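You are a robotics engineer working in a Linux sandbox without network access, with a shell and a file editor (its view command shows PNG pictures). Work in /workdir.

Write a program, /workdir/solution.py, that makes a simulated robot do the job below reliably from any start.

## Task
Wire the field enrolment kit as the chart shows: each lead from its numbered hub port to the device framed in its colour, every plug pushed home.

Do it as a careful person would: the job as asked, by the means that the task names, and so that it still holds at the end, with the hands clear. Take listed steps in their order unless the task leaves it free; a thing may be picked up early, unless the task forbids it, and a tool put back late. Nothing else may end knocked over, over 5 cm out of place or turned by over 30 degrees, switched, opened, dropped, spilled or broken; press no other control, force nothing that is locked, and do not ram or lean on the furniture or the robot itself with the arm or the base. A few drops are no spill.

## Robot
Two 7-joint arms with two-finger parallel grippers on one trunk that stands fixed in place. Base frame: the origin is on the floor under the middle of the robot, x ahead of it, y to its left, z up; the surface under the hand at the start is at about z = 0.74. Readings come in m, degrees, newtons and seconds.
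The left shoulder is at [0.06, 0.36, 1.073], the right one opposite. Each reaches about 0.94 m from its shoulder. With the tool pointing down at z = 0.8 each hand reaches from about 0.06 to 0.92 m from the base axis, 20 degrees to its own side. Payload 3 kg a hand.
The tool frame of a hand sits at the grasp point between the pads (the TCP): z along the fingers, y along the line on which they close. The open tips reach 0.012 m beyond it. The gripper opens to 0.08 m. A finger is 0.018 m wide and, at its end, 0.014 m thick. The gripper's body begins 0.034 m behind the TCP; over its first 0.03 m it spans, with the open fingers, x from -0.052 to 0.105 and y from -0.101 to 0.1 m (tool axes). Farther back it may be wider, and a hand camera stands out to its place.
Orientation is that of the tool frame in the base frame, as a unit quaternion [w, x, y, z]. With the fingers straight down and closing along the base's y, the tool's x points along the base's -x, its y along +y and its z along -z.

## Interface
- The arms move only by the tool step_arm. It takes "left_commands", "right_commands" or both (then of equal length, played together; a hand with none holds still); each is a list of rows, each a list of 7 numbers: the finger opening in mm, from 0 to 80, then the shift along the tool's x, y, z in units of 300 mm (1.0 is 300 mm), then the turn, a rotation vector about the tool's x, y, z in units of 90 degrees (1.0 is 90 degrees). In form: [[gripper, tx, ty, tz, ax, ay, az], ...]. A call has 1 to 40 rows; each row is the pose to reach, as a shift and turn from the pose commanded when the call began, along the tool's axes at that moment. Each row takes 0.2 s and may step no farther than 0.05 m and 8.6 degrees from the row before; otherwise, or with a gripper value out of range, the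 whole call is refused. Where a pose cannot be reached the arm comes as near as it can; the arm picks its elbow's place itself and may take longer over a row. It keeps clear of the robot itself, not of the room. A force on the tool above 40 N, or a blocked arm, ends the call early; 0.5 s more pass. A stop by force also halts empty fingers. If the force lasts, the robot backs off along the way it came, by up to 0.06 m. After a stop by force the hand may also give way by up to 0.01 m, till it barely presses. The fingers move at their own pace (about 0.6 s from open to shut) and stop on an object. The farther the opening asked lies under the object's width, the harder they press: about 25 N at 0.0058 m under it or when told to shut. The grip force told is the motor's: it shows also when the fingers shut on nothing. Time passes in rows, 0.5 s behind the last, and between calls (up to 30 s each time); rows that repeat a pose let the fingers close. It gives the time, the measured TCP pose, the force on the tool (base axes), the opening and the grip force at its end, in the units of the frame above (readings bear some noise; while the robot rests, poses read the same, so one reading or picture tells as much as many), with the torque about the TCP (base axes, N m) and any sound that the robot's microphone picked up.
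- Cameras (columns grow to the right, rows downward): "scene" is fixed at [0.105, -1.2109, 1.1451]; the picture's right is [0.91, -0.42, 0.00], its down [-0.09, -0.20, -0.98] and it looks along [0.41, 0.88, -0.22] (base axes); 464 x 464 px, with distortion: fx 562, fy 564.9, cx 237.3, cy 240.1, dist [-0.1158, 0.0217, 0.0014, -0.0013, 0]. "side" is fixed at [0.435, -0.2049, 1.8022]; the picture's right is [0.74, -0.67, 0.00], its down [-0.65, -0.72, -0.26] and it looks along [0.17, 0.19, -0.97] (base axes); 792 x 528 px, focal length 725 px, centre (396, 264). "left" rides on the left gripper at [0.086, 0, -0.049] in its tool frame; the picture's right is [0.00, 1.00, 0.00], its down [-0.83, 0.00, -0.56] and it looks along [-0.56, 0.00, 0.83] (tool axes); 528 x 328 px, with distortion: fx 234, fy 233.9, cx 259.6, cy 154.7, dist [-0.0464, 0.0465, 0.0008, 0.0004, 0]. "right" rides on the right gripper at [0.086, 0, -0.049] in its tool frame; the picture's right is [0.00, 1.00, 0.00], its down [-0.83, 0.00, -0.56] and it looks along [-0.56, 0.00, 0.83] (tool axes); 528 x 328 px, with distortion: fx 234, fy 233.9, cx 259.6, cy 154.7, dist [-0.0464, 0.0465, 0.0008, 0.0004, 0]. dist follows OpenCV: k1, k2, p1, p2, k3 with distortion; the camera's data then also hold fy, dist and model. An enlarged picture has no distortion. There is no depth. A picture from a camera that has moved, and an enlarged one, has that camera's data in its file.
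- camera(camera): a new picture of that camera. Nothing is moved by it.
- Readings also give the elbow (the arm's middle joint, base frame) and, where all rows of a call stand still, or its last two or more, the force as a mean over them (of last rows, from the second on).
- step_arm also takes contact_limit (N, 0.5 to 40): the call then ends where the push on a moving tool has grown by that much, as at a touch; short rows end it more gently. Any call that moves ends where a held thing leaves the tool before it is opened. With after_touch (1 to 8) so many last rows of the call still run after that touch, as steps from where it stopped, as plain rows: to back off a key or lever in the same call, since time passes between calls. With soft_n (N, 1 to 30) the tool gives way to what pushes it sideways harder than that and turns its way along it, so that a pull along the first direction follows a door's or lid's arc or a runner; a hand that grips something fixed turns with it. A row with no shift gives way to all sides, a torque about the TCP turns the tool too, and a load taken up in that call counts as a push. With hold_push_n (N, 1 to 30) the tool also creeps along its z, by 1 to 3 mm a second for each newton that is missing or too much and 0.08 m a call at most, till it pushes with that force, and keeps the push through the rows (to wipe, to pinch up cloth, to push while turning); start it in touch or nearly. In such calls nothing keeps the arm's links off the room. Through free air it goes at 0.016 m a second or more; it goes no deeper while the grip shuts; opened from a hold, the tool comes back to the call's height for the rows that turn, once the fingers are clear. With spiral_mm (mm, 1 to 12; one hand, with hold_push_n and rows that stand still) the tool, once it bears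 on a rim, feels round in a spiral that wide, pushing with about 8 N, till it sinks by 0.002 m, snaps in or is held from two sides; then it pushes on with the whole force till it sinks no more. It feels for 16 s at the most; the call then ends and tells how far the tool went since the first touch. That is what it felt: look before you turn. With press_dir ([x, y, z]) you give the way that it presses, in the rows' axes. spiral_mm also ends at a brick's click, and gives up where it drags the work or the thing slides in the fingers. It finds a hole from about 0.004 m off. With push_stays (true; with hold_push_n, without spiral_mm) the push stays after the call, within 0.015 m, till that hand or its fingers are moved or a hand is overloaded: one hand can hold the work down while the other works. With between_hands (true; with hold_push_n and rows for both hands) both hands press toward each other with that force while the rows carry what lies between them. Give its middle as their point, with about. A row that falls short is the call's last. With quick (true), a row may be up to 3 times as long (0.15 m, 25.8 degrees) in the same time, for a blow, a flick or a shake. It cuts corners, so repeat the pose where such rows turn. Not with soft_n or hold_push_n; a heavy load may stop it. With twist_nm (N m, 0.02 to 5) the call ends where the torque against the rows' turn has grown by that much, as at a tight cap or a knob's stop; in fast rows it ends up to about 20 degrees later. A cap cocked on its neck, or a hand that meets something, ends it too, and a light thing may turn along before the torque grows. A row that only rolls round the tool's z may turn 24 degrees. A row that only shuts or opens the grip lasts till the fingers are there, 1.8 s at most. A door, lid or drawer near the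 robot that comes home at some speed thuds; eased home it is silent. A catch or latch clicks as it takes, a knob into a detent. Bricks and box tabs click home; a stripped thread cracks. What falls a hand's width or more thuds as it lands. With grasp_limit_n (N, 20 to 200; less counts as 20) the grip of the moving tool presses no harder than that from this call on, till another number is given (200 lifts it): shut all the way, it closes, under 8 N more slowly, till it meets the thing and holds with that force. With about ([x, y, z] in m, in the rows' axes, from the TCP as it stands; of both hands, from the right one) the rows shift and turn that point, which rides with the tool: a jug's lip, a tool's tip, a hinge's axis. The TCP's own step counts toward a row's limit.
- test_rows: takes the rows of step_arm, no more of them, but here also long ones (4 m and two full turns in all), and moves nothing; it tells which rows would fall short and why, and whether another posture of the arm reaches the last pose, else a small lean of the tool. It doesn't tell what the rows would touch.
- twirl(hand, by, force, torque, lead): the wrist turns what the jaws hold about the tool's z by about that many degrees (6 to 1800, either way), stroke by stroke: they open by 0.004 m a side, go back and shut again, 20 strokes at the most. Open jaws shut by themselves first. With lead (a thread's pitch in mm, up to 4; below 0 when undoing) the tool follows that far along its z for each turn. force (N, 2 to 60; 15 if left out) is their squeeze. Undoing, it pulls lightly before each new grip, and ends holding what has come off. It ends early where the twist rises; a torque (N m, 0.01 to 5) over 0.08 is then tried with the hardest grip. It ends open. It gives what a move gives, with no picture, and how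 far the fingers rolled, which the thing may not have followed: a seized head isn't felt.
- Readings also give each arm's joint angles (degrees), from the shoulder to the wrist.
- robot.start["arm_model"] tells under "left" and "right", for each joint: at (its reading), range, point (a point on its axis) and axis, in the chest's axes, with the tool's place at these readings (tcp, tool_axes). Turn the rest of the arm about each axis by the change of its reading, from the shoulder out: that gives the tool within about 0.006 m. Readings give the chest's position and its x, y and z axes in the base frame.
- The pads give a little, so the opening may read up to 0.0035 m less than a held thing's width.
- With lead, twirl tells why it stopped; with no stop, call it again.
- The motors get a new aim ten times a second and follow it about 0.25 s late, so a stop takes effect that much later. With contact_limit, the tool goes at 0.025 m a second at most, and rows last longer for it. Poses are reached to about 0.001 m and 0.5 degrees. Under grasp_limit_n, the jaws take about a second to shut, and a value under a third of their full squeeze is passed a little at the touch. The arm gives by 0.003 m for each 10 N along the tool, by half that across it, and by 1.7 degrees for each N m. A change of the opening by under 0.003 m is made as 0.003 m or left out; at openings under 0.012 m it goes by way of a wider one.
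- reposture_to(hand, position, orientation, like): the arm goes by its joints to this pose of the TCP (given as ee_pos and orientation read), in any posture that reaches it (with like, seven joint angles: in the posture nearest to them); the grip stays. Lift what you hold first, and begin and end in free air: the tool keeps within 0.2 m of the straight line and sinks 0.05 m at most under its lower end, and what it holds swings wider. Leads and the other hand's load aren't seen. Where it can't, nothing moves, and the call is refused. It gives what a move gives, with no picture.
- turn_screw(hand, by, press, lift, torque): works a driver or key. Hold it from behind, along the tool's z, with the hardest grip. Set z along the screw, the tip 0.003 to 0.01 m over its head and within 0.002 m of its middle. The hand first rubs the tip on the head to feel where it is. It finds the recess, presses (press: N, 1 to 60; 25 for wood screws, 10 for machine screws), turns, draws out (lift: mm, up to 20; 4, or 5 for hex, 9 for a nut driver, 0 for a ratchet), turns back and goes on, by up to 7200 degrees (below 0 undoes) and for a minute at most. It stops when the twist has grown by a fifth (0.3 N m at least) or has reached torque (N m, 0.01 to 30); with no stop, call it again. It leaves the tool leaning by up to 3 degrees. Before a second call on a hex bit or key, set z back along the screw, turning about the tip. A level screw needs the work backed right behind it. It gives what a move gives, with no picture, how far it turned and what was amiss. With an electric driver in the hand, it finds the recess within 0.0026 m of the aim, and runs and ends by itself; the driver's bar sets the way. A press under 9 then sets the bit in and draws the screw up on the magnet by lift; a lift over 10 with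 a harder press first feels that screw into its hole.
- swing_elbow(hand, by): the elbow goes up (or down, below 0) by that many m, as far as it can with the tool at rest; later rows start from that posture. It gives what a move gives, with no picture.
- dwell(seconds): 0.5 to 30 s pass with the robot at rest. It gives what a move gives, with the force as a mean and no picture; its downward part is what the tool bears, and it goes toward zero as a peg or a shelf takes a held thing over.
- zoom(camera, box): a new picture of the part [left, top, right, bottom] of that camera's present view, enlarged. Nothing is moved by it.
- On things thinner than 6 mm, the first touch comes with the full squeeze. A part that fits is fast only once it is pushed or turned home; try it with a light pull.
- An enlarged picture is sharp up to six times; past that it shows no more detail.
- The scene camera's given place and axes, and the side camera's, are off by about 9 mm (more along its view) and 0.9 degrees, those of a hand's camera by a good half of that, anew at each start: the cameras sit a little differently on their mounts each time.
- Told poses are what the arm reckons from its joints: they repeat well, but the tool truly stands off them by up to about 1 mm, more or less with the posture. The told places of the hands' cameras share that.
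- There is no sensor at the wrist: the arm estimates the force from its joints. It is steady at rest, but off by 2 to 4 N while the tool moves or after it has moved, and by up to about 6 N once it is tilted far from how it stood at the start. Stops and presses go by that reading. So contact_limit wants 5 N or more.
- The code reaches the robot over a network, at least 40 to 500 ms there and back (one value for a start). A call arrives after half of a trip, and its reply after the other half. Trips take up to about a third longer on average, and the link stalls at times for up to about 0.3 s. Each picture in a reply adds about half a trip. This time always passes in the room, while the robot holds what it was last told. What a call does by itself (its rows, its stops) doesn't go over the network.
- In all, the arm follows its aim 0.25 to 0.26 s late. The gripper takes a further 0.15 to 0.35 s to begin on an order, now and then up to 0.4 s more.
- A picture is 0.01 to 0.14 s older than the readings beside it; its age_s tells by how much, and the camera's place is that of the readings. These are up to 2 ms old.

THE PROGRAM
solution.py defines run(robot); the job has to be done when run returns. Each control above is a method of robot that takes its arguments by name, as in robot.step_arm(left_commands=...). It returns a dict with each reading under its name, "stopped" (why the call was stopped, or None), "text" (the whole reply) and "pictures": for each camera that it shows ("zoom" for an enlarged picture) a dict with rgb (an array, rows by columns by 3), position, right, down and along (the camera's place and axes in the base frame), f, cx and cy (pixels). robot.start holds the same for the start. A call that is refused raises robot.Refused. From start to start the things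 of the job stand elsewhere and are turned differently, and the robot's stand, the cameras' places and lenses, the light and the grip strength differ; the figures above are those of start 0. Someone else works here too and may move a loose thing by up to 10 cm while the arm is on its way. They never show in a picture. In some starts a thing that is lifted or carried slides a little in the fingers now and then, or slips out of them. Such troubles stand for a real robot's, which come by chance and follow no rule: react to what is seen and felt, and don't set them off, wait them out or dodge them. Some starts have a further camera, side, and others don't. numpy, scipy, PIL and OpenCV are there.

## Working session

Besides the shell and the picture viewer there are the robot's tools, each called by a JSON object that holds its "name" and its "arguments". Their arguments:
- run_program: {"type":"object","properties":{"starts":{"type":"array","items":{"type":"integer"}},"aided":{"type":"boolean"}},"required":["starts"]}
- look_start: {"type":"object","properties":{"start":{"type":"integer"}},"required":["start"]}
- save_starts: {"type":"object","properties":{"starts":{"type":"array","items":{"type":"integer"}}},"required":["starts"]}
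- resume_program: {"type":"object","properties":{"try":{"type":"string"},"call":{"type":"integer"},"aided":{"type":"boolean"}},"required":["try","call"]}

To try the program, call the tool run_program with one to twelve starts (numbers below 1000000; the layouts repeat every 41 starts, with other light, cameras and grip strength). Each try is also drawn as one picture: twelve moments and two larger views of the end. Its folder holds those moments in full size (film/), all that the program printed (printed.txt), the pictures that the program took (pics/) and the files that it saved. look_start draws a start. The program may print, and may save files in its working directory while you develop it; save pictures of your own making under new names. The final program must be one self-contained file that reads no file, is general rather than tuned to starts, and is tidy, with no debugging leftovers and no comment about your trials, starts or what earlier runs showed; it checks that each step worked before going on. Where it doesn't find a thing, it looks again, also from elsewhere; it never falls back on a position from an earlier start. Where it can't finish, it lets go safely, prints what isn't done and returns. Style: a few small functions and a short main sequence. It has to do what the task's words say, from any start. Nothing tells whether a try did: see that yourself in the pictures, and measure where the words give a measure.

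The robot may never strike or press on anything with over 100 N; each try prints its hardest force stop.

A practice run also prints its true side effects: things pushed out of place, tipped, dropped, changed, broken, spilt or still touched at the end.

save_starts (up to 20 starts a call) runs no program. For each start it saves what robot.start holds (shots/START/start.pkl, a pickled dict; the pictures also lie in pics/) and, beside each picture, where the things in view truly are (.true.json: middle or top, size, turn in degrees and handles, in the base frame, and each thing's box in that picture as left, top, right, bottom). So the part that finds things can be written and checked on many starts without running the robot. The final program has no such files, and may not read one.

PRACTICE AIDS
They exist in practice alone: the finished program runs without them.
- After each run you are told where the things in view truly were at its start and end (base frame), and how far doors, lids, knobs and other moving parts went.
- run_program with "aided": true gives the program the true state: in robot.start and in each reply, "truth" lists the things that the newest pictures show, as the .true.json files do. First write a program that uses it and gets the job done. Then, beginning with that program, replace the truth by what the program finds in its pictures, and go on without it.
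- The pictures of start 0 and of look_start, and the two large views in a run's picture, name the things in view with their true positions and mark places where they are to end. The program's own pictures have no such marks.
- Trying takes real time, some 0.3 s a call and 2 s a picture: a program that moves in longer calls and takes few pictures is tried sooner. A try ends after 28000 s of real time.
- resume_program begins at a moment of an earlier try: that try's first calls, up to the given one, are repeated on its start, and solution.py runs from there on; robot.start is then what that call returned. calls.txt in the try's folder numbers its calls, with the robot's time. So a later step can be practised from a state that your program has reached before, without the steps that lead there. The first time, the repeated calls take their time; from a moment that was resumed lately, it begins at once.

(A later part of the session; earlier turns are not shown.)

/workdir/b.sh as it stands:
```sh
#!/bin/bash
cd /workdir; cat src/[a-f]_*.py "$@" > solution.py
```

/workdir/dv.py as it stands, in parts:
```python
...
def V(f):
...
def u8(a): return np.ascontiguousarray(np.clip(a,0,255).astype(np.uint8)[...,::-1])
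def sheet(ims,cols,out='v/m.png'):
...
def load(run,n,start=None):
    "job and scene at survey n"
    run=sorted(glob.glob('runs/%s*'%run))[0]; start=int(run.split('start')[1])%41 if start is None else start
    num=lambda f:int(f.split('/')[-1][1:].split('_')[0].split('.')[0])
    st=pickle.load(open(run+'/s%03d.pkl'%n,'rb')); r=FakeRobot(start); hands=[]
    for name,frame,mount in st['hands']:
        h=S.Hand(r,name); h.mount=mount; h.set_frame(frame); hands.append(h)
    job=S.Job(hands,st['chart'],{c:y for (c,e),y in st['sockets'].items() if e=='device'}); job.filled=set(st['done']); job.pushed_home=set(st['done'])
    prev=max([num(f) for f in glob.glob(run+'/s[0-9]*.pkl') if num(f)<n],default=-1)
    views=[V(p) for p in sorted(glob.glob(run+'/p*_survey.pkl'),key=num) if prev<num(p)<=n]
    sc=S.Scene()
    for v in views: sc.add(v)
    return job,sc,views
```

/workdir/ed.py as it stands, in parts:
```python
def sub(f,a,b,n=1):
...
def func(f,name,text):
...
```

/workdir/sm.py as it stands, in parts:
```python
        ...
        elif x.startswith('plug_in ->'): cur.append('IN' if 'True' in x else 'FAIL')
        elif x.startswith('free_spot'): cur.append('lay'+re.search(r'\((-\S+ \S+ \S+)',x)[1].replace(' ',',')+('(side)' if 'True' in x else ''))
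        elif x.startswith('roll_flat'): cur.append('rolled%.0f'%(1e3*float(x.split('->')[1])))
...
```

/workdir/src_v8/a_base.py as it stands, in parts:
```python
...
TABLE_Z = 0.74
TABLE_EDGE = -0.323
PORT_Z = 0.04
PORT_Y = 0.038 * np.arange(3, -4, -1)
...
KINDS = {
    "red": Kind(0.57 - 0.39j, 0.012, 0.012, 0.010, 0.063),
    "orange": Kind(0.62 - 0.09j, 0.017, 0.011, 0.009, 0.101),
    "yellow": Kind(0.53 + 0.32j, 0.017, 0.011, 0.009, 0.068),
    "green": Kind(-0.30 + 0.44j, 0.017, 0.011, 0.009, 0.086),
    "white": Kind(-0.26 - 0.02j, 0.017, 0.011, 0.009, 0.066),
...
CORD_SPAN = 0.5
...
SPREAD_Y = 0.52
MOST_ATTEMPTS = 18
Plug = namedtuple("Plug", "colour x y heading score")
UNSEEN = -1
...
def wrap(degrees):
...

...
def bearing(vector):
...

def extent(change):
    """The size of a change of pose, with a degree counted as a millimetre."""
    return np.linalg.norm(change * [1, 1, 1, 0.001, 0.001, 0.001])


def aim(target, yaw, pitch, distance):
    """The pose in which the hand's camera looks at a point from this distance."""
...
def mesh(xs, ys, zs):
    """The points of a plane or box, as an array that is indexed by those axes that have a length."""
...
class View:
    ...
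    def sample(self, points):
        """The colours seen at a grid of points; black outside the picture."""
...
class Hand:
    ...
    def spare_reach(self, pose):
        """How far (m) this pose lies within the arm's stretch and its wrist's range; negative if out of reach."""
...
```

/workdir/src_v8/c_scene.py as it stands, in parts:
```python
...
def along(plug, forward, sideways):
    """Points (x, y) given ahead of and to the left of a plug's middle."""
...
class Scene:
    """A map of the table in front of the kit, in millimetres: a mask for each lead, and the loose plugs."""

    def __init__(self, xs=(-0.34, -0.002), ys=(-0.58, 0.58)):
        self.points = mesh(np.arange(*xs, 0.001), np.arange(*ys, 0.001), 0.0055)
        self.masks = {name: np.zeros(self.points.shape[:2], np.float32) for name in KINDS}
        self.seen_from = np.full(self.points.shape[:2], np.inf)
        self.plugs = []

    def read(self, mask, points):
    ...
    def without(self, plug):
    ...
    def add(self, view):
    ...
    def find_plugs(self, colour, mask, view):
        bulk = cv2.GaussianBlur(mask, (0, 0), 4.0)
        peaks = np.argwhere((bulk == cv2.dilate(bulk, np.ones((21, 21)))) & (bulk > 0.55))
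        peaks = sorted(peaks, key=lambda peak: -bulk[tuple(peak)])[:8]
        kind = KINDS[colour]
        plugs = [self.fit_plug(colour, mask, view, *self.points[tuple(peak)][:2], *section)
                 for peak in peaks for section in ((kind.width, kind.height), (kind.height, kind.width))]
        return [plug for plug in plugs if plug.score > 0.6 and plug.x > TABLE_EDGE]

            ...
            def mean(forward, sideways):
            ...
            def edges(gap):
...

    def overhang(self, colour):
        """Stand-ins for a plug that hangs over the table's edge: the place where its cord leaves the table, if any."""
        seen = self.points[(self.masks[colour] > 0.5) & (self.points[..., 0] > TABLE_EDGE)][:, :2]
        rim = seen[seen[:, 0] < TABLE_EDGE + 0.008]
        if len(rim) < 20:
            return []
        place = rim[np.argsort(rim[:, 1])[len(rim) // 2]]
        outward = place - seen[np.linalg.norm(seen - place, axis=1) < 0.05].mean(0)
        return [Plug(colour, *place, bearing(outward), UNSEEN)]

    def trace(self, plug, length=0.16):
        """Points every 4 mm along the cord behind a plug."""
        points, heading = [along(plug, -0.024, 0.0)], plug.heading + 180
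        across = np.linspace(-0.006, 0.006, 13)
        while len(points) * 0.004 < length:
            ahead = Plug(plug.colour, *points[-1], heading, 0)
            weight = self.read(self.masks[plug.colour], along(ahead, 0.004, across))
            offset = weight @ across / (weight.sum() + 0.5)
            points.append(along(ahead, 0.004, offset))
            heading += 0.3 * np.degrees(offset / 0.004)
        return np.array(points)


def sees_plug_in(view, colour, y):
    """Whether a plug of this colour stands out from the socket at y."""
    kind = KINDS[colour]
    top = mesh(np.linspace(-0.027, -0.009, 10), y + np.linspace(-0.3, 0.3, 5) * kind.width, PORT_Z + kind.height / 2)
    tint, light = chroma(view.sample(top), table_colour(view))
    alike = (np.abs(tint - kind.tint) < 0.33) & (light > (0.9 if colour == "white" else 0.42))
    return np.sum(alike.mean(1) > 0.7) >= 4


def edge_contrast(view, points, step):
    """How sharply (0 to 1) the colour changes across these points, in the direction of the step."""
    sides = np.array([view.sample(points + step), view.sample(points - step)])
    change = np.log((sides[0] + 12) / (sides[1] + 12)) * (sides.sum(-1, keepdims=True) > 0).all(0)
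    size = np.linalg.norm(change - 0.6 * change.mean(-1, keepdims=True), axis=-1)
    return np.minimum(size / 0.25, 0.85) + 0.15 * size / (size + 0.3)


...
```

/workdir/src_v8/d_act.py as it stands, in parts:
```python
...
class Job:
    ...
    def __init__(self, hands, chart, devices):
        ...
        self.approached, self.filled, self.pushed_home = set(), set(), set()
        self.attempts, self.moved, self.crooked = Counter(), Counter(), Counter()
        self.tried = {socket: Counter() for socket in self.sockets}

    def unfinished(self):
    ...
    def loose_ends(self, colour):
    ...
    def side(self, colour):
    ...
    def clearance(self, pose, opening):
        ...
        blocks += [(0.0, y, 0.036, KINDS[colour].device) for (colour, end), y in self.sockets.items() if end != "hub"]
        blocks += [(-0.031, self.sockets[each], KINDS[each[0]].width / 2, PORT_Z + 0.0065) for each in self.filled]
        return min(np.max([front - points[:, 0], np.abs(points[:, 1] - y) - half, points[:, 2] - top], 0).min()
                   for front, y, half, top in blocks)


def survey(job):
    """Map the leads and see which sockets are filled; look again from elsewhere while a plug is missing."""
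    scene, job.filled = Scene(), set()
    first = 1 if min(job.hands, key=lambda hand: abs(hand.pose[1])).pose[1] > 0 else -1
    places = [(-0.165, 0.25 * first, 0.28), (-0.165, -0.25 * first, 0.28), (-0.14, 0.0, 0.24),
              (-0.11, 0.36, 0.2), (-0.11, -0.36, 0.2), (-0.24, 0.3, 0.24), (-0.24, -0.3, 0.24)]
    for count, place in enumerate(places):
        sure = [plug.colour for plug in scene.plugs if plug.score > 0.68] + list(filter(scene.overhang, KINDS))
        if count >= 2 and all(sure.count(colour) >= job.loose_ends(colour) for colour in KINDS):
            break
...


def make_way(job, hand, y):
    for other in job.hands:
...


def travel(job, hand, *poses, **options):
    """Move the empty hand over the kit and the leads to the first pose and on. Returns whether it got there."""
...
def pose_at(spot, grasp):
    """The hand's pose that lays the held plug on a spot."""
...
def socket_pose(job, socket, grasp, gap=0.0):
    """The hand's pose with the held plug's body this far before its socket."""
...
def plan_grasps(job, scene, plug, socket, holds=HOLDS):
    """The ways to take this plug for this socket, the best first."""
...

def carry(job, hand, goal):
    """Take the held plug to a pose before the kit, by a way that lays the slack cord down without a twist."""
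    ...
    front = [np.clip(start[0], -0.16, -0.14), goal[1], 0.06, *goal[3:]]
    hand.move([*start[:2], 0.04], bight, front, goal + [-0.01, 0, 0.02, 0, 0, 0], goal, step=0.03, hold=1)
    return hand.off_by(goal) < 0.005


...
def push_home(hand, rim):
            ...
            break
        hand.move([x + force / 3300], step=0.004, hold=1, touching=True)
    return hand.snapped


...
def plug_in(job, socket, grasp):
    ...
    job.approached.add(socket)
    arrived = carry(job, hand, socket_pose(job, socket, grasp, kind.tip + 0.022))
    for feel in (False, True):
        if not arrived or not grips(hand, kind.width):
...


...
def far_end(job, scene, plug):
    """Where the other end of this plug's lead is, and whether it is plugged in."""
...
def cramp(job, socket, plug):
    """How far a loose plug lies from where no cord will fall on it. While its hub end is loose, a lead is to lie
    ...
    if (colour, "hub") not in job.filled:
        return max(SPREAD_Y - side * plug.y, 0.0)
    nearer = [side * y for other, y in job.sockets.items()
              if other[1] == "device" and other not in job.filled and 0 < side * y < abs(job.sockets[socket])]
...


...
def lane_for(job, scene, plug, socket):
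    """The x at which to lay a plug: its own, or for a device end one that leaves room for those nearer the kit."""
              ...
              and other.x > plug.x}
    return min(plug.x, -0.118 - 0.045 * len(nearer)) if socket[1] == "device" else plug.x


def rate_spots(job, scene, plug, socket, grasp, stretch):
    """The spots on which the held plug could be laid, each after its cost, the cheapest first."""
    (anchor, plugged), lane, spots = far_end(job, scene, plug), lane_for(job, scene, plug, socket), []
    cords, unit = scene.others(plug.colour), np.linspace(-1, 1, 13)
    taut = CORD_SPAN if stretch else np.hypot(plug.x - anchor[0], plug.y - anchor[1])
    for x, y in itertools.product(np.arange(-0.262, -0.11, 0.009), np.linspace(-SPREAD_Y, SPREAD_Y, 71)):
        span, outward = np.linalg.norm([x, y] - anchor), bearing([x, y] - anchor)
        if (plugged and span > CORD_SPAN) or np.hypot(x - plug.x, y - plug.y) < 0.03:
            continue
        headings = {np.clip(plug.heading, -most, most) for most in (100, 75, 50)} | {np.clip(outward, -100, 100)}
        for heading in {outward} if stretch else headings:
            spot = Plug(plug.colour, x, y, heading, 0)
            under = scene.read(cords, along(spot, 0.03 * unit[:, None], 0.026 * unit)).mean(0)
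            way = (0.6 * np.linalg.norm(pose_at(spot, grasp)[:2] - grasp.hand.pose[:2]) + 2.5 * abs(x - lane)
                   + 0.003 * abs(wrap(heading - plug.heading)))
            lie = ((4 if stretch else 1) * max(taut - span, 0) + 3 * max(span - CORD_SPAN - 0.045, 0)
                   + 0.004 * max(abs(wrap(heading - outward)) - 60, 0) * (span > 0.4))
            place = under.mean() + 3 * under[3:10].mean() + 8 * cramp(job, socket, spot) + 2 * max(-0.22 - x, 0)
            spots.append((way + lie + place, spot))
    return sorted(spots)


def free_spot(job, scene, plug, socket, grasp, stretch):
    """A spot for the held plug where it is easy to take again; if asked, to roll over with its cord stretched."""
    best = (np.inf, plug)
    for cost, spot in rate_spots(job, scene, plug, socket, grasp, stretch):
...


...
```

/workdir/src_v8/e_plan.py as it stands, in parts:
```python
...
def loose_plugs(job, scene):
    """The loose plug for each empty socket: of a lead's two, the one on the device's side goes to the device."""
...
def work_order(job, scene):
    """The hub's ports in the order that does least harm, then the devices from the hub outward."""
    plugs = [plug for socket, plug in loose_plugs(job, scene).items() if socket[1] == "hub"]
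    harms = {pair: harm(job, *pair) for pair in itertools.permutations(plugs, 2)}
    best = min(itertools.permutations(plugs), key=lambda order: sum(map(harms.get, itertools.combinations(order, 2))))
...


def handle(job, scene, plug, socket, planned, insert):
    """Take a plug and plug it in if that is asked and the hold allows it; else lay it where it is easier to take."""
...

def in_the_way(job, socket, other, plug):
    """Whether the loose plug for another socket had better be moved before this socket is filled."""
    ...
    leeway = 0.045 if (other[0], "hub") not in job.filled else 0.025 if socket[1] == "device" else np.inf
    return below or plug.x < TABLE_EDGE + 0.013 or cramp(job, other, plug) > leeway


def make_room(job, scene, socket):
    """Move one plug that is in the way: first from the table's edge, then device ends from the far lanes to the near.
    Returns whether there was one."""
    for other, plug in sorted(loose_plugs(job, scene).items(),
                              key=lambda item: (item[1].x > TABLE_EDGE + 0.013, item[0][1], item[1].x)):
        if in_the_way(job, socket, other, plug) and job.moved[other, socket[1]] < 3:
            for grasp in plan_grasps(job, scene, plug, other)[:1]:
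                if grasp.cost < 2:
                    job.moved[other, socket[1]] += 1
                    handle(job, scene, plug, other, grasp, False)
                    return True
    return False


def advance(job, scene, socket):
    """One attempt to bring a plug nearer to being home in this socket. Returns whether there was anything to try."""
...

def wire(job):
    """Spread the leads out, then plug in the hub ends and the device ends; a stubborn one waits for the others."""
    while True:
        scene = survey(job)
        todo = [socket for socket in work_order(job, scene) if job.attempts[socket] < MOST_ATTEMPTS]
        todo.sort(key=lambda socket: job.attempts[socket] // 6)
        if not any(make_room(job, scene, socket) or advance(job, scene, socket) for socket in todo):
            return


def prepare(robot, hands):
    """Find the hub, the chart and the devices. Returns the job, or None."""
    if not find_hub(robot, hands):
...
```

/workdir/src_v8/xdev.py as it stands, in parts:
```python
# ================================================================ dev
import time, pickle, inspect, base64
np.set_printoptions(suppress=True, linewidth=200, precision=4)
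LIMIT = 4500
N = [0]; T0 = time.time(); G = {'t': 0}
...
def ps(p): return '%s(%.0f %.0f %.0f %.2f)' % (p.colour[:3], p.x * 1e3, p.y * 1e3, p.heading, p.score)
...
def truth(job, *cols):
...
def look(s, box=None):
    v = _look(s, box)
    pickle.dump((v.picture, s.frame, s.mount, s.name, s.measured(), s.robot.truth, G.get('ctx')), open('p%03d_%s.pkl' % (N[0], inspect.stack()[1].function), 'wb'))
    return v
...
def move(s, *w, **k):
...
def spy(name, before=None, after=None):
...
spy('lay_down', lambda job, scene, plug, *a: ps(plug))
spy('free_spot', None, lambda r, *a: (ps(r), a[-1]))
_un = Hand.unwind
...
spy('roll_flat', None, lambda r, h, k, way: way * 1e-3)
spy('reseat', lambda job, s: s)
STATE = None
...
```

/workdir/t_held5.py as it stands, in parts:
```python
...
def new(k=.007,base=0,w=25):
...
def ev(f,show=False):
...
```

```bash
cd /workdir && cat > e9.py <<'E'
from ed import *
sub('a','TABLE_EDGE = -0.323\n','TABLE_FRONT = -0.323\nTABLE_SIDE = 0.595\n')
sub('a','''def extent(change):''','''def margin(x, y):
    """How far a place lies from the table's edges."""
    return np.minimum(x - TABLE_FRONT, TABLE_SIDE - np.abs(y))


def extent(change):''')
sub('c','ys=(-0.58, 0.58)','ys=(-0.61, 0.61)')
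sub('c','plug.score > 0.6 and plug.x > TABLE_EDGE','plug.score > 0.6 and margin(plug.x, plug.y) > 0')
func('c','overhang','''
    def overhang(self, colour):
        """Stand-ins for a plug that hangs over the table's edge: the place where its cord leaves the table, if any."""
        seen = self.points[self.masks[colour] > 0.5][:, :2]
        seen = seen[margin(*seen.T) > 0]
        rim = seen[margin(*seen.T) < 0.008]
        if len(rim) < 20:
            return []
        place = rim[np.argsort(rim.sum(1))[len(rim) // 2]]
        outward = place - seen[np.linalg.norm(seen - place, axis=1) < 0.05].mean(0)
        return [Plug(colour, *place, bearing(outward), UNSEEN)]
''')
sub('c','''        return np.array(points)

''','''        return np.array(points)

    def lies_on(self, upper, lower):
        """Whether a plug, or the cord close behind it, lies across the end of another lead."""
        first, second = (np.vstack([along(plug, np.arange(-0.02, 0.022, 0.004), 0.0), self.trace(plug, 0.12)])
                         for plug in (upper, lower))
        gaps = np.linalg.norm(first[:, None] - second, axis=-1)
        i, j = np.unravel_index(gaps.argmin(), gaps.shape)
        meeting = (first[[i]] + second[[j]]) / 2
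        shown = [self.read(self.masks[plug.colour], meeting)[0] for plug in (upper, lower)]
        return gaps[i, j] < 0.004 and shown[0] > shown[1]

''')
sub('e','plug.x < TABLE_EDGE + 0.013','margin(plug.x, plug.y) < 0.013')
sub('e','item[1].x > TABLE_EDGE + 0.013','margin(item[1].x, item[1].y) > 0.013')
E
python3 e9.py && ./b.sh && cat > t_lies.py <<'E'
from dv import *
import sys,itertools
num=lambda f:int(f.split('/')[-1][1:].split('_')[0].split('.')[0])
ims=[]
for run in sorted(glob.glob('runs/%s*'%sys.argv[1])):
    ss=sorted(map(num,glob.glob(run+'/s[0-9]*.pkl'))); last=set()
    for n in ss[5:]:
        st=pickle.load(open(run+'/s%03d.pkl'%n,'rb'))
        if sum(e=='hub' for c,e in st['done'])>=6: break
        hub=[S.Plug(*p) for p in st['plugs'] if abs(p[2])<.2]
        if not any(np.hypot(a.x-b.x,a.y-b.y)<.12 for a,b in itertools.combinations(hub,2)): continue
        prev=max([k for k in ss if k<n],default=-1)
        views=[V(p) for p in sorted(glob.glob(run+'/p*_survey.pkl'),key=num) if prev<num(p)<=n]
        sc=S.Scene(ys=(-.25,.25)); sc.find_plugs=lambda *a:[]
        for v in views: sc.add(v)
        now={(a,b) for a,b in itertools.permutations(hub,2) if a.colour!=b.colour and sc.lies_on(a,b)}
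        names={(a.colour,b.colour) for a,b in now}
        for a,b in now:
            if (a.colour,b.colour) in last: continue
            c=np.array([a.x+b.x,a.y+b.y])/2; v=min(views,key=lambda v:abs(v.origin[1]-c[1]))
            P=S.mesh(c[0]+np.arange(.07,-.07,-.0007),c[1]+np.arange(.11,-.11,-.0007),.0055); im=v.sample(P); im=u8(im*150/np.median(im[...,1]))
            for p in (a,b):
                for q in sc.trace(p,.12)[::2]: cv2.circle(im,(int((c[1]+.11-q[1])/.0007),int((c[0]+.07-q[0])/.0007)),1,(0,0,0),-1)
            cv2.putText(im,'%s:%d %s on %s'%(run[-2:],n,a.colour,b.colour),(2,12),0,.45,(0,255,255),1); ims.append(im)
        last=names
sheet(ims,5); print(len(ims))
E
time python3 t_lies.py 028
```

```text
68
real	0m55.887s
user	0m49.140s
sys	0m4.973s
```

View /workdir/v/m.png

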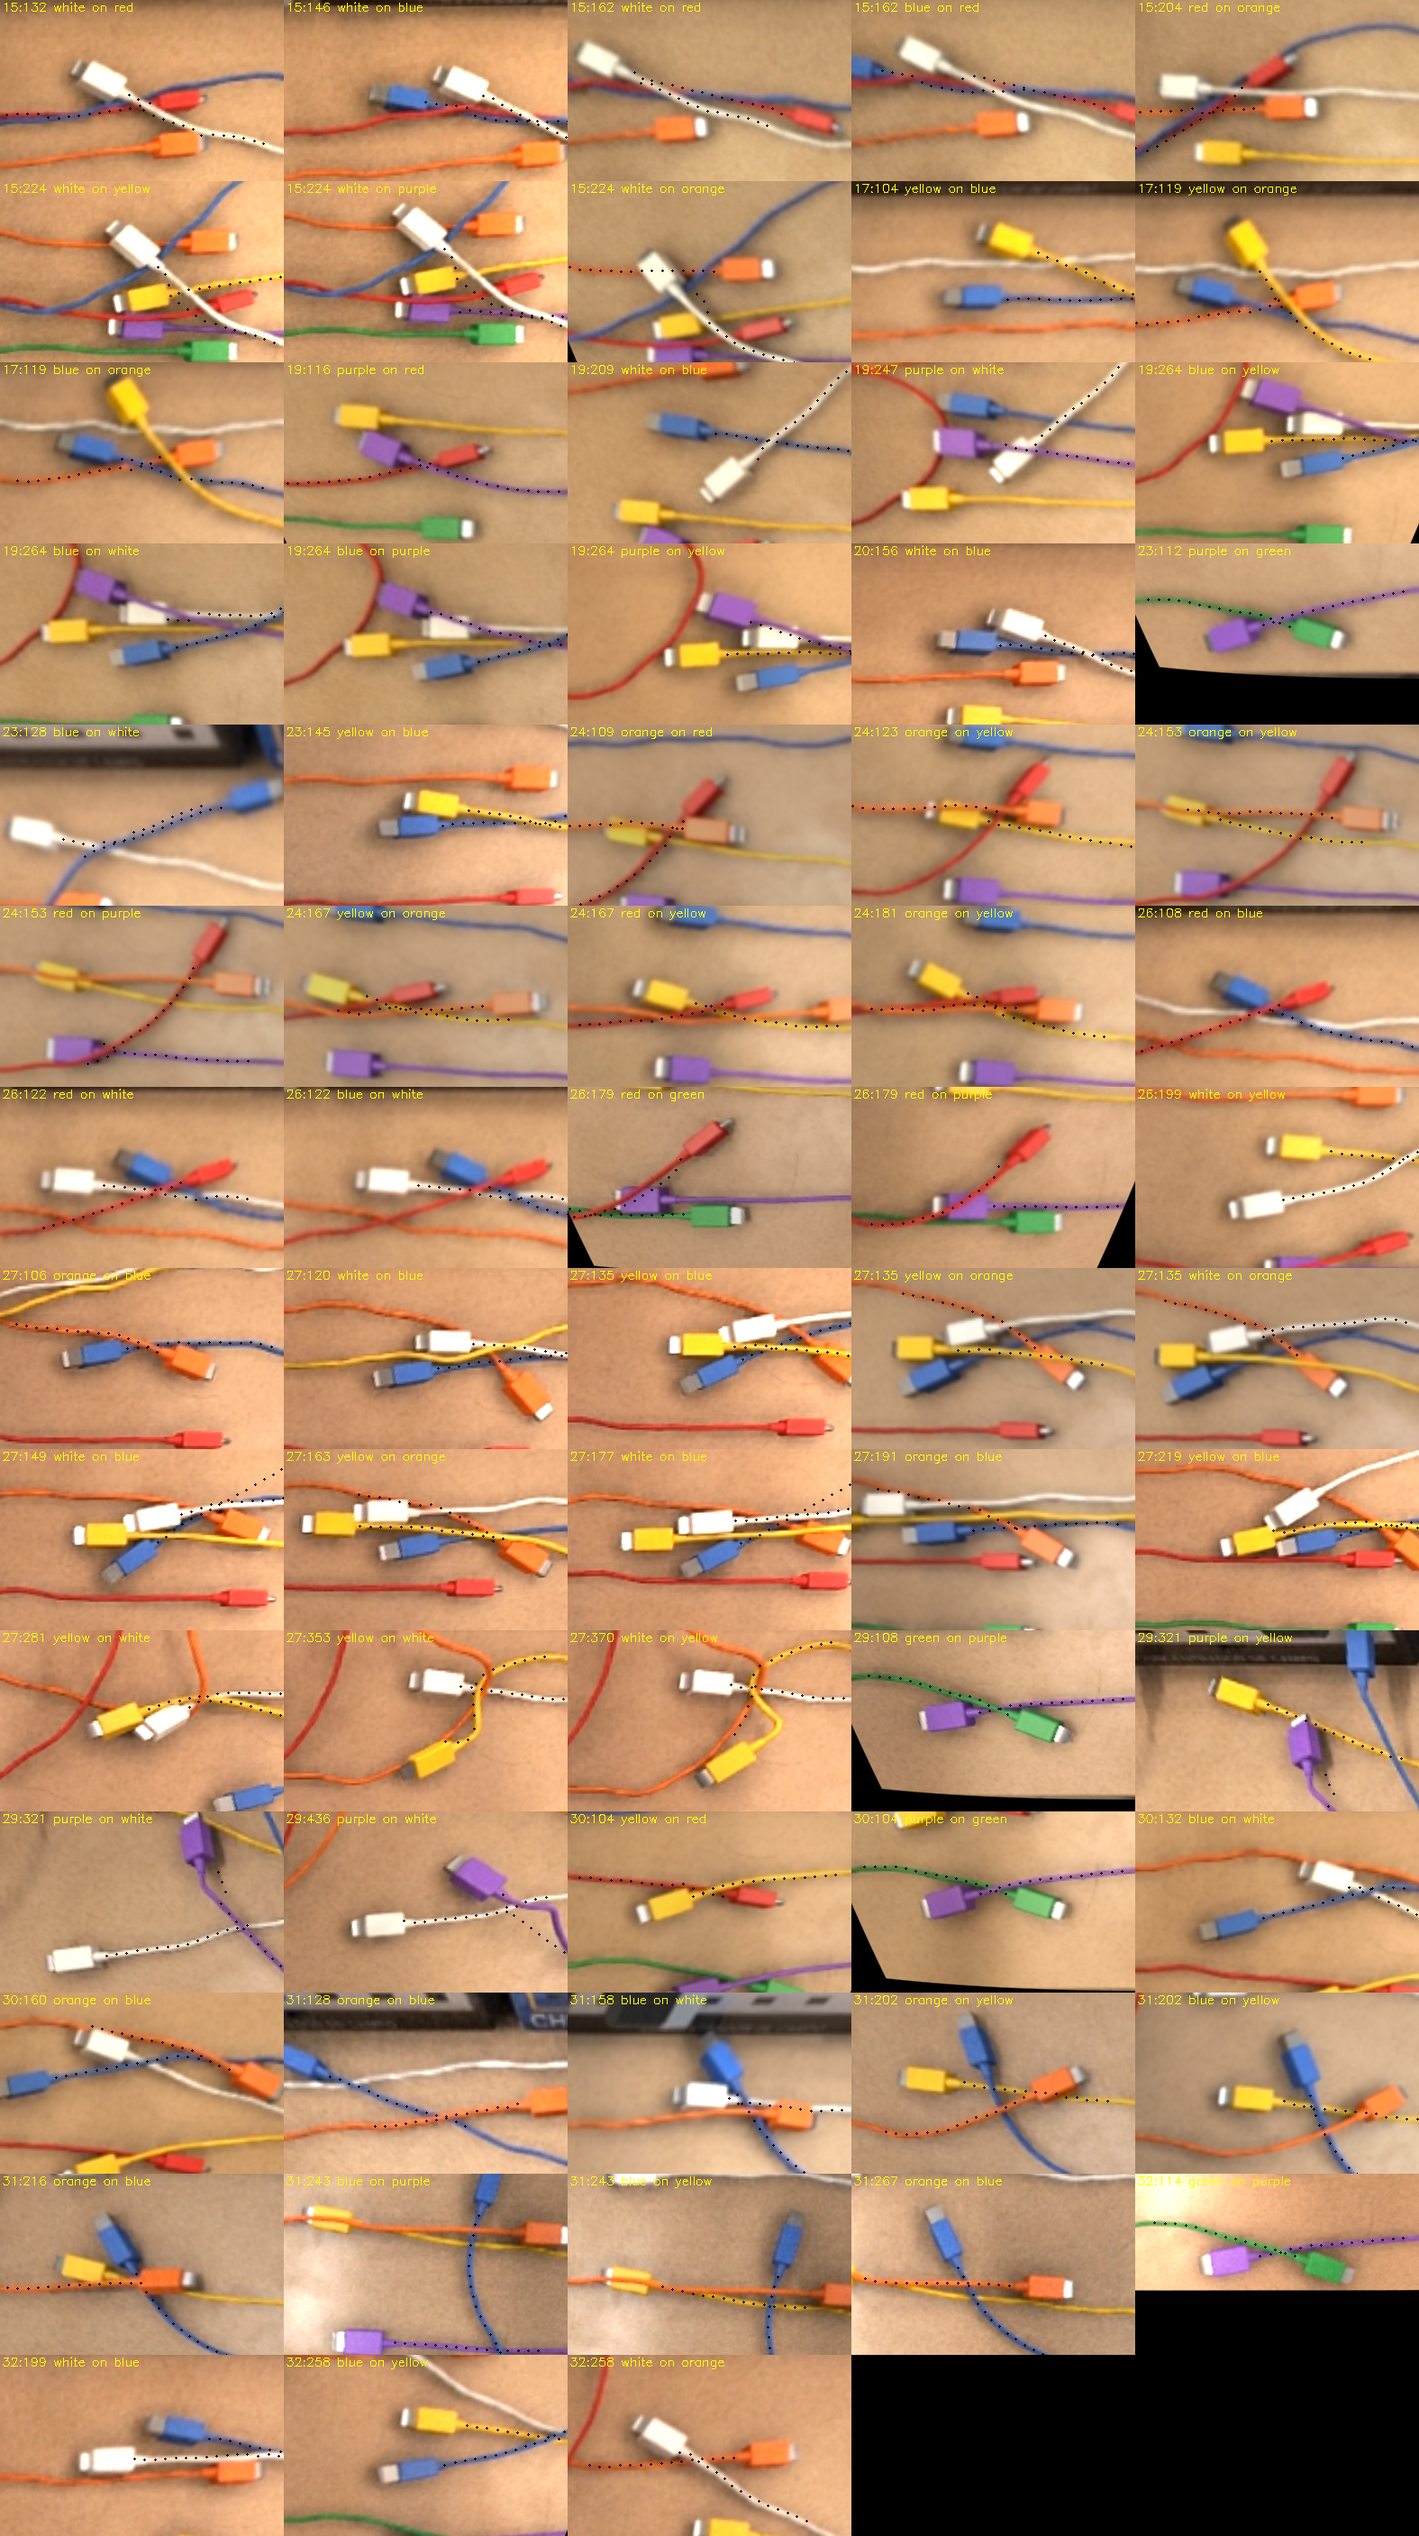

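```bash
cd /workdir && cat runs/02[5-8]_start*/log.txt | grep ' > ' | sed -E 's/.*> //; s/[0-9.]+/#/g' | cut -c1-130 | sort | uniq -c | sort -rn | head -20; python3 sm.py 028 FORCE POP SLIP FAIL | cut -c1-170
```

```text
    494 heard: snap
     47 right hand out of reach, approached as far as the arm can: row # (row #: joint #, # at its end (# is at the shoulder); short by # 
     36 left hand out of reach, approached as far as the arm can: row # (row #: the arm would meet the other arm; short by # m and # degre
     22 right hand out of reach, approached as far as the arm can: row # (row #: joint # at its end (# is at the shoulder); short by # m a
     21 left hand out of reach, approached as far as the arm can: row # (row #: joint #, # at its end (# is at the shoulder); short by # m
     16 stopped in row # (right hand): the force on the tool passed its limit at # N (the readings are from after the stop); the commanded
     16 stopped in row # (right hand): it sank and bears again, or is held from two sides; the commanded pose is now the measured one
     15 stopped in row # (left hand): the force on the tool passed its limit at # N (the readings are from after the stop); the commanded 
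     14 stopped in row # (left hand): it sank and bears again, or is held from two sides; the commanded pose is now the measured one
     13 left hand out of reach, approached as far as the arm can: row # (row #: joint # at its end (# is at the shoulder); short by # m an
     12 the right tool went since the first touch: [#, -#, #]
     11 the left tool went since the first touch: [#, #, #]
     10 heard: pop
      9 right hand out of reach, approached as far as the arm can: row # (row #: the arm would meet the other arm; short by # m and # degr
      8 the left tool went since the first touch: [#, -#, #]
      6 the right tool went since the first touch: [#, #, #]
      5 stopped in row # (right hand): the held thing left the tool; the commanded pose is now the measured one
      5 right hand out of reach, approached as far as the arm can: row # (row #: the arm would meet the robot's body; short by # m and # d
      4 stopped in row # (left hand): the held thing left the tool; the commanded pose is now the measured one
      3 the right tool went since the first touch: [#, -#, -#]
== runs/028_start15 31 attempts; real 2566 s
   503 gre(-263 382 77) dev  l p14 b10 s0 op16.1 reach FAIL lay-226,401,74
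== runs/028_start17 26 attempts; real 1957 s
== runs/028_start19 28 attempts; real 2453 s
   34 gre(-262 303 90) dev A l p32 b9 s0 reach op16.4 lay-262,520,93 SLIP
== runs/028_start20 28 attempts; real 2403 s
   80 yel(-148 -255 -90) dev A r p14 b0 s90 FORCE op28.8 lay-172,-520,-89
== runs/028_start23 23 attempts; real 1842 s
== runs/028_start24 30 attempts; real 2188 s
== runs/028_start26 27 attempts; real 2099 s
== runs/028_start27 42 attempts; real 4244 s
   370 yel(-146 21 147) hub  r p23 b7 s0 op16.3 h6.0/0 h-0.5/-3 FAIL lay-145,-30,100
   707 yel(-153 18 80) hub  l p14 b6 s0 op10.3 lay-145,193,106(side) FORCE
   776 yel(-117 165 84) hub  l p14 b6 s0 op16.1 FORCE FAIL lay-154,0,85
== runs/028_start29 35 attempts; real 2842 s
   302 yel(-26 -6 69) hub  l p30 b96 s-35 op2.2 lay-118,0,65 POP
   337 pur(-118 -25 81) hub  r p14 b6 s0 op19.4 h-0.2/1 h-0.2/0 FAIL lay-190,-15,73
   374 pur(-191 -19 72) hub  r p14 b10 s0 op20.0 h-1.0/7 h3.5/40 FAIL lay-190,-45,69
   398 pur(-186 -34 61) hub  l p14 b6 s0 op20.0 h0.0/2 h0.0/0 FORCE FORCE FORCE FORCE reach FAIL lay-118,-30,53
   436 pur(-121 -36 59) hub  r p14 b6 s0 op19.8 h0.0/3 h-0.2/0 FAIL lay-190,-15,46
== runs/028_start30 29 attempts; real 2079 s
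   508 pur(-256 -453 -83) dev  r p28 b10 s0 op19.1 h0.8/0 reach h-0.5/1 FAIL lay-226,-505,-80
== runs/028_start31 32 attempts; real 2610 s
   612 pur(-259 -457 -75) dev  r p32 b9 s0 op19.0 reach FAIL lay-226,-475,-75
== runs/028_start32 28 attempts; real 2213 s
   182 whi(-26 74 80) hub A r p25 b0 s-90 op28.6 lay-145,59,79 SLIP
   451 whi(-128 -413 -76) dev  l p14 b6 s0 op15.9 h-3.0/4 h0.0/-1 FAIL lay-118,-386,-74
```

```bash
cd /workdir && cat > e9.py <<'E'
from ed import *
# ---- seeing whether a plug is home
sub('c','''def edge_contrast(''','''def see_gap(view, colour, y):
    """How far the front edge of the plug in the socket at y stands from the kit's face."""
    kind, xs = KINDS[colour], np.arange(-0.016, 0.003, 0.0001)
    top = view.sample(mesh(xs, y + np.linspace(-0.2, 0.2, 5) * kind.width, PORT_Z + kind.height / 2)).mean(1)
    unlike = np.linalg.norm(top - np.median(top[:40], 0), axis=1)
    return -xs[np.argmax(unlike[12:] - unlike[:-12]) + 6]


def edge_contrast(''')
# ---- survey
sub('d','''    places = [(-0.165, 0.25 * first, 0.28), (-0.165, -0.25 * first, 0.28), (-0.14, 0.0, 0.24),
              (-0.11, 0.36, 0.2), (-0.11, -0.36, 0.2), (-0.24, 0.3, 0.24), (-0.24, -0.3, 0.24)]
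''','''    places = [(-0.165, 0.29 * first, 0.28), (-0.165, -0.29 * first, 0.28), (-0.15, 0.0, 0.24),
              (-0.11, 0.4, 0.2), (-0.11, -0.4, 0.2), (-0.24, 0.38, 0.24), (-0.24, -0.38, 0.24)]
    least = 2 + any(end == "hub" for _, end in job.unfinished())
    scene, job.filled = Scene(), set()
''')
sub('d','''    scene, job.filled = Scene(), set()
    first =''','''    first =''')
sub('d','if count >= 2 and all','if count >= least and all')
sub('d','''        blocks += [(-0.031, self.sockets[each], KINDS[each[0]].width / 2, PORT_Z + 0.0065) for each in self.filled]
''','''        blocks += [(-0.031, self.sockets[each], KINDS[each[0]].width / 2, PORT_Z + 0.0065) for each in self.filled]
        blocks += [(-0.075, self.sockets[each], 0.003, PORT_Z - 0.004) for each in self.filled]
''')
sub('d','''        self.attempts, self.moved, self.crooked = Counter(), Counter(), Counter()''','''        self.attempts, self.moved, self.crooked, self.doubted = Counter(), Counter(), Counter(), Counter()''')
sub('d','''def make_way(''','''def inspect(job):
    """Look at the filled sockets from close by, a group at a time; a plug that stands out is to be pushed again."""
    for low, high in ((0.15, 1), (-0.15, 0.15), (-1, -0.15)):
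        ys = {socket: job.sockets[socket] for socket in job.filled if low < job.sockets[socket] < high}
        pose = aim([-0.01, np.mean(list(ys.values()) or 0), PORT_Z], 0, -10, 0.21)
        hand = max(job.hands, key=lambda each: each.spare_reach(pose))
        if ys and travel(job, hand, pose):
            view = hand.look([100, 55, 420, 254])
            gaps = {socket: see_gap(view, socket[0], y) for socket, y in ys.items()}
            flush = np.clip(np.median(list(gaps.values())), -0.001, 0.0015)
            for socket, gap in gaps.items():
                if gap > flush + 0.001 and job.doubted[socket] < 2:
                    job.doubted[socket] += 1
                    job.pushed_home.discard(socket)


def make_way(''')
# ---- carrying and pushing
sub('d','''    hand.move([*start[:2], 0.04], bight, front, goal + [-0.01, 0, 0.02, 0, 0, 0], goal, step=0.03, hold=1)
    return''','''    hand.move([*start[:2], 0.04], bight, front, goal + [-0.01, 0, 0.02, 0, 0, 0], goal, step=0.03, hold=1, **options)
    return''')
sub('d','def carry(job, hand, goal):','def carry(job, hand, goal, **options):')
sub('d','''    arrived = carry(job, hand, socket_pose(job, socket, grasp, kind.tip + 0.022))
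''','''    care = {"contact_limit": 28} if job.loose_ends(socket[0]) == 1 else {}
    arrived = carry(job, hand, socket_pose(job, socket, grasp, kind.tip + 0.022), **care)
''')
sub('d','''        hand.move([x + force / 3300], step=0.004, hold=1, touching=True)
''','''        if not hand.move([x + force / 3300], step=0.004, hold=1, touching=True):
            break
''')
# ---- where to lay
sub('d','''        return max(SPREAD_Y - side * plug.y, 0.0)
''','''        return abs(min(SPREAD_Y, 0.6 - side * job.sockets[colour, "hub"]) - side * plug.y)
''')
sub('d','-0.118 - 0.045 * len(nearer)','-0.1 - 0.05 * len(nearer)')
func('d','rate_spots','''
def rate_spots(job, scene, plug, socket, grasp, stretch):
    """The spots on which the held plug could be laid, each after its cost, the cheapest first."""
    (anchor, plugged), lane, spots = far_end(job, scene, plug), lane_for(job, scene, plug, socket), []
    cords, unit, behind = scene.others(plug.colour), np.linspace(-1, 1, 13), scene.trace(plug)[-1]
    loose = scene.others(plug.colour, *(colour for colour, _ in job.filled)) * (socket[1] == "hub")
    taut = CORD_SPAN if stretch else np.hypot(plug.x - anchor[0], plug.y - anchor[1])
    stiffness = 4 if stretch else 3 if socket[1] == "hub" and not plugged else 1
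    for x, y in itertools.product(np.arange(-0.271, -0.09, 0.009), np.linspace(-SPREAD_Y, SPREAD_Y, 71)):
        span, outward = np.linalg.norm([x, y] - anchor), bearing([x, y] - anchor)
        if (plugged and span > CORD_SPAN) or np.hypot(x - plug.x, y - plug.y) < 0.03:
            continue
        crossing = min(100 * scene.read(loose, np.linspace(behind, [x, y], 80)).mean() * np.hypot(*behind - [x, y]), 1)
        headings = {np.clip(plug.heading, -most, most) for most in (100, 75, 50)} | {np.clip(outward, -100, 100)}
        for heading in {outward} if stretch else headings:
            spot = Plug(plug.colour, x, y, heading, 0)
            under = scene.read(cords, along(spot, 0.03 * unit[:, None], 0.026 * unit)).mean(0)
            way = (0.6 * np.linalg.norm(pose_at(spot, grasp)[:2] - grasp.pose[:2]) + 2.5 * abs(x - lane)
                   + 0.003 * abs(wrap(heading - plug.heading)))
            lie = (stiffness * max(taut - span, 0) + 3 * max(span - CORD_SPAN - 0.045, 0) + crossing
                   + 0.004 * max(abs(wrap(heading - outward)) - 60 * plugged, 0) * (span > 0.4))
            place = under.mean() + 3 * under[3:10].mean() + 8 * cramp(job, socket, spot) + 2 * max(-0.22 - x, 0)
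            spots.append((way + lie + place, spot))
    return sorted(spots)
''')
func('c','others','''
    def others(self, *colours):
        """The mask of all the leads but these."""
        return np.max([mask * (name not in colours) for name, mask in self.masks.items()], 0)
''')
# ---- order of work
func('e','harm','''
def harm(job, scene, first, second):
    """How badly a lead that goes into the hub first will lie on the loose hub end of another, or hook its cord."""
    port, other_port = job.sockets[first.colour, "hub"], job.sockets[second.colour, "hub"]
    crosses = np.clip((second.x + 0.03 - min(first.x, -0.15)) / 0.06, 0, 1)
    covers = np.clip((0.065 - abs(second.y - port - 0.02 * job.side(first.colour))) / 0.04, 0, 1)
    hooks = (job.side(second.colour) * np.diff([second.y, port, other_port]) > 0).all()
    return (crosses * (1.5 * covers + hooks * (0.5 + 13 * abs(other_port - port)))
            + scene.lies_on(second, first) + 0.05 * (abs(port) < abs(other_port)))
''')
sub('e','harm(job, *pair)','harm(job, scene, *pair)')
func('e','in_the_way','''
def in_the_way(job, scene, socket, other, grasp):
    """Whether the loose plug for another socket had better be moved, by this grasp, before this socket is filled."""
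    plugs = loose_plugs(job, scene)
    plug, pinned = plugs[other], other[1] == socket[1] == "hub" and socket in plugs
    if margin(plug.x, plug.y) < 0.013:
        return True
    if other != socket and (plug.x > -0.065 or pinned and scene.lies_on(plug, plugs[socket])):
        return True
    leeway = 0.045 if (other[0], "hub") not in job.filled else 0.025 if socket[1] == "device" else np.inf
    now = cramp(job, other, plug)
    return now > leeway and cramp(job, other, free_spot(job, scene.without(plug), plug, other, grasp)) < now - 0.025
''')
func('e','make_room','''
def make_room(job, scene, socket):
    """Move one plug that is in the way: first from the table's edge, then device ends from the far lanes to the near.
    Returns whether there was one."""
    for other, plug in sorted(loose_plugs(job, scene).items(),
                              key=lambda item: (margin(item[1].x, item[1].y) > 0.013, item[0][1], item[1].x)):
        for grasp in plan_grasps(job, scene, plug, other)[:1]:
            if job.moved[other, socket[1]] < 3 and grasp.cost < 2 and in_the_way(job, scene, socket, other, grasp):
                job.moved[other, socket[1]] += 1
                handle(job, scene, plug, other, grasp, False)
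                return True
    return False
''')
sub('d','def free_spot(job, scene, plug, socket, grasp, stretch):','def free_spot(job, scene, plug, socket, grasp, stretch=False):')
func('e','wire','''
def wire(job):
    """Spread the leads out, then plug in the hub ends and the device ends; a stubborn one waits for the others."""
    while True:
        scene = survey(job)
        if all(job.attempts[socket] >= MOST_ATTEMPTS for socket in job.unfinished()):
            inspect(job)
        todo = [socket for socket in work_order(job, scene) if job.attempts[socket] < MOST_ATTEMPTS]
        todo.sort(key=lambda socket: job.attempts[socket] // 6)
        if not any(make_room(job, scene, socket) or advance(job, scene, socket) for socket in todo):
            return
''')
sub('x','import time, pickle, inspect, base64','import time, pickle, base64, inspect as _inspect')
sub('x','inspect.stack()','_inspect.stack()')
sub('x',"spy('reseat'","spy('see_gap', None, lambda r, v, c, y: '%s %.0f gap %.1f' % (c, y * 1e3, r * 1e3))\nspy('inspect', None, lambda r, job: (truth(job), job.unfinished())[1])\nspy('reseat'")
sub('x',"spy('free_spot', None, lambda r, *a: (ps(r), a[-1]))","spy('free_spot', None, lambda r, *a: (ps(r), a[-1] if len(a) == 6 else 'dry'))")
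sub('x','LIMIT = 4500','LIMIT = 5500')
E
python3 e9.py && ./b.sh && sed -i "s/elif x.startswith('free_spot'):/elif x.startswith('free_spot') and 'dry' not in x:/" sm.py && python3 t_spread.py 028_start15 028_start27
```

```text
028_start15 34 [ 0.634  0.05   0.74  -0.002]
  gre (-252 346 89) l p14 b6 s0 c-0.01 -> (-244 520 90) easy=1  0.2 0.8s
  pur (-203 -293 -86) r p28 b10 s0 c0.44 -> (-244 -520 -91) easy=1  0.3 0.8s
  yel (-193 -372 -100) r p14 b6 s0 c-0.01 -> (-199 -520 -93) easy=1  0.2 0.8s
  ora (-93 309 87) l p25 b0 s-90 c0.86 -> (-145 520 93) easy=1  0.2 0.8s
  whi (-54 -310 -94) r p25 b0 s90 c0.85 -> (-118 -520 -94) easy=1  0.2 0.8s
  red (-31 166 90) l p25 b0 s-90 c0.85 -> (-100 475 90) easy=1  0.2 0.9s
  blu (-25 -408 -82) r p25 b0 s90 c0.94 -> (-109 -461 -82) easy=1  0.2 0.9s
   order red(-69 -59) ora(-101 -19) blu(-106 32) pur(-217 26) yel(-175 21) whi(-31 20) gre(-249 -29) 0.1s
028_start27 34 [ 0.735  0.05   0.74  -0.003]
  pur (-284 -257 -96) r p14 b6 s0 c0.90 -> (-271 -520 -92) easy=1  0.3 0.9s
  gre (-212 378 85) l p14 b6 s0 c-0.02 -> (-208 520 87) easy=1  0.2 0.8s
  red (-185 271 88) l p14 b6 s0 c-0.02 -> (-163 475 88) easy=1  0.2 0.9s
  blu (-116 -361 -90) r p14 b6 s0 c0.04 -> (-199 -475 -98) easy=1  0.2 0.8s
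  ora (-41 346 84) l p25 b0 s-90 c0.84 -> (-100 520 88) easy=1  0.3 1.0s
  whi (-25 -313 -79) r p25 b0 s90 c0.83 -> (-145 -520 -96) easy=1  0.2 0.9s
  yel (-16 -214 -90) r p25 b0 s90 c0.83 -> (-100 -520 -89) easy=1  0.3 0.9s
   order red(-184 -69) blu(-119 42) ora(-101 -12) pur(-262 29) yel(-49 12) whi(-36 -8) gre(-235 -29) 0.1s
```

```bash
cd /workdir && cat > e9.py <<'E'
from ed import *
func('e','in_the_way','''
def in_the_way(scene, plugs, socket, other):
    """Whether the loose plug for another socket is about to fall, is close to the kit or lies on this socket's plug."""
    plug = plugs[other]
    pins = other[1] == socket[1] == "hub" and socket in plugs and scene.lies_on(plug, plugs[socket])
    return margin(plug.x, plug.y) < 0.013 or other != socket and (plug.x > -0.065 or pins)
''')
func('e','make_room','''
def make_room(job, scene, socket):
    """Move one plug that is in the way or cramped: first from the table's edge, then device ends from the far lanes
    to the near. Returns whether there was one."""
    plugs = loose_plugs(job, scene)
    for other in sorted(plugs, key=lambda each: (margin(*plugs[each][1:3]) > 0.013, each[1], plugs[each].x)):
        plug, urgent = plugs[other], in_the_way(scene, plugs, socket, other)
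        leeway = 0.045 if (other[0], "hub") not in job.filled else 0.025 if socket[1] == "device" else np.inf
        if job.moved[other, socket[1]] >= 3 or not (urgent or cramp(job, other, plug) > leeway):
            continue
        for grasp in plan_grasps(job, scene, plug, other)[:1]:
            spot = free_spot(job, scene.without(plug), plug, other, grasp)
            if grasp.cost < 2 and (urgent or cramp(job, other, spot) < cramp(job, other, plug) - 0.025):
                job.moved[other, socket[1]] += 1
                handle(job, scene, plug, other, grasp, False)
                return True
    return False
''')
E
python3 e9.py && ./b.sh; ls /tmp/held_terms.pkl || python3 t_held4.py; cat > t_held6.py <<'E'
from t_held5 import *
ev(old)
def new2(k,base,w,cap):
    f=new(k,base,w)
    def g(t,m):
        hid=t[5]<.03
        return f(t,m)-9*(lift>np.where(hid,cap,.007))
    return g
for base in (0,.1,.2,.3,.45):
    for cap in (.007,.009,.012):
        print(base,cap,end=' '); ev(new2(.007,base,25,cap))
E
python3 t_held6.py
```

```text
/tmp/held_terms.pkl
n 510 bad 16 >1.5: 27 changed 0
0 0.007 n 510 bad 18 >1.5: 30 changed 14
0 0.009 n 510 bad 18 >1.5: 30 changed 15
0 0.012 n 510 bad 20 >1.5: 31 changed 18
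0.1 0.007 n 510 bad 16 >1.5: 27 changed 10
0.1 0.009 n 510 bad 16 >1.5: 27 changed 11
0.1 0.012 n 510 bad 17 >1.5: 28 changed 13
0.2 0.007 n 510 bad 17 >1.5: 27 changed 8
0.2 0.009 n 510 bad 17 >1.5: 27 changed 9
0.2 0.012 n 510 bad 18 >1.5: 28 changed 9
0.3 0.007 n 510 bad 17 >1.5: 27 changed 8
0.3 0.009 n 510 bad 17 >1.5: 27 changed 8
0.3 0.012 n 510 bad 18 >1.5: 28 changed 8
0.45 0.007 n 510 bad 17 >1.5: 27 changed 8
0.45 0.009 n 510 bad 17 >1.5: 27 changed 8
0.45 0.012 n 510 bad 17 >1.5: 27 changed 8
```

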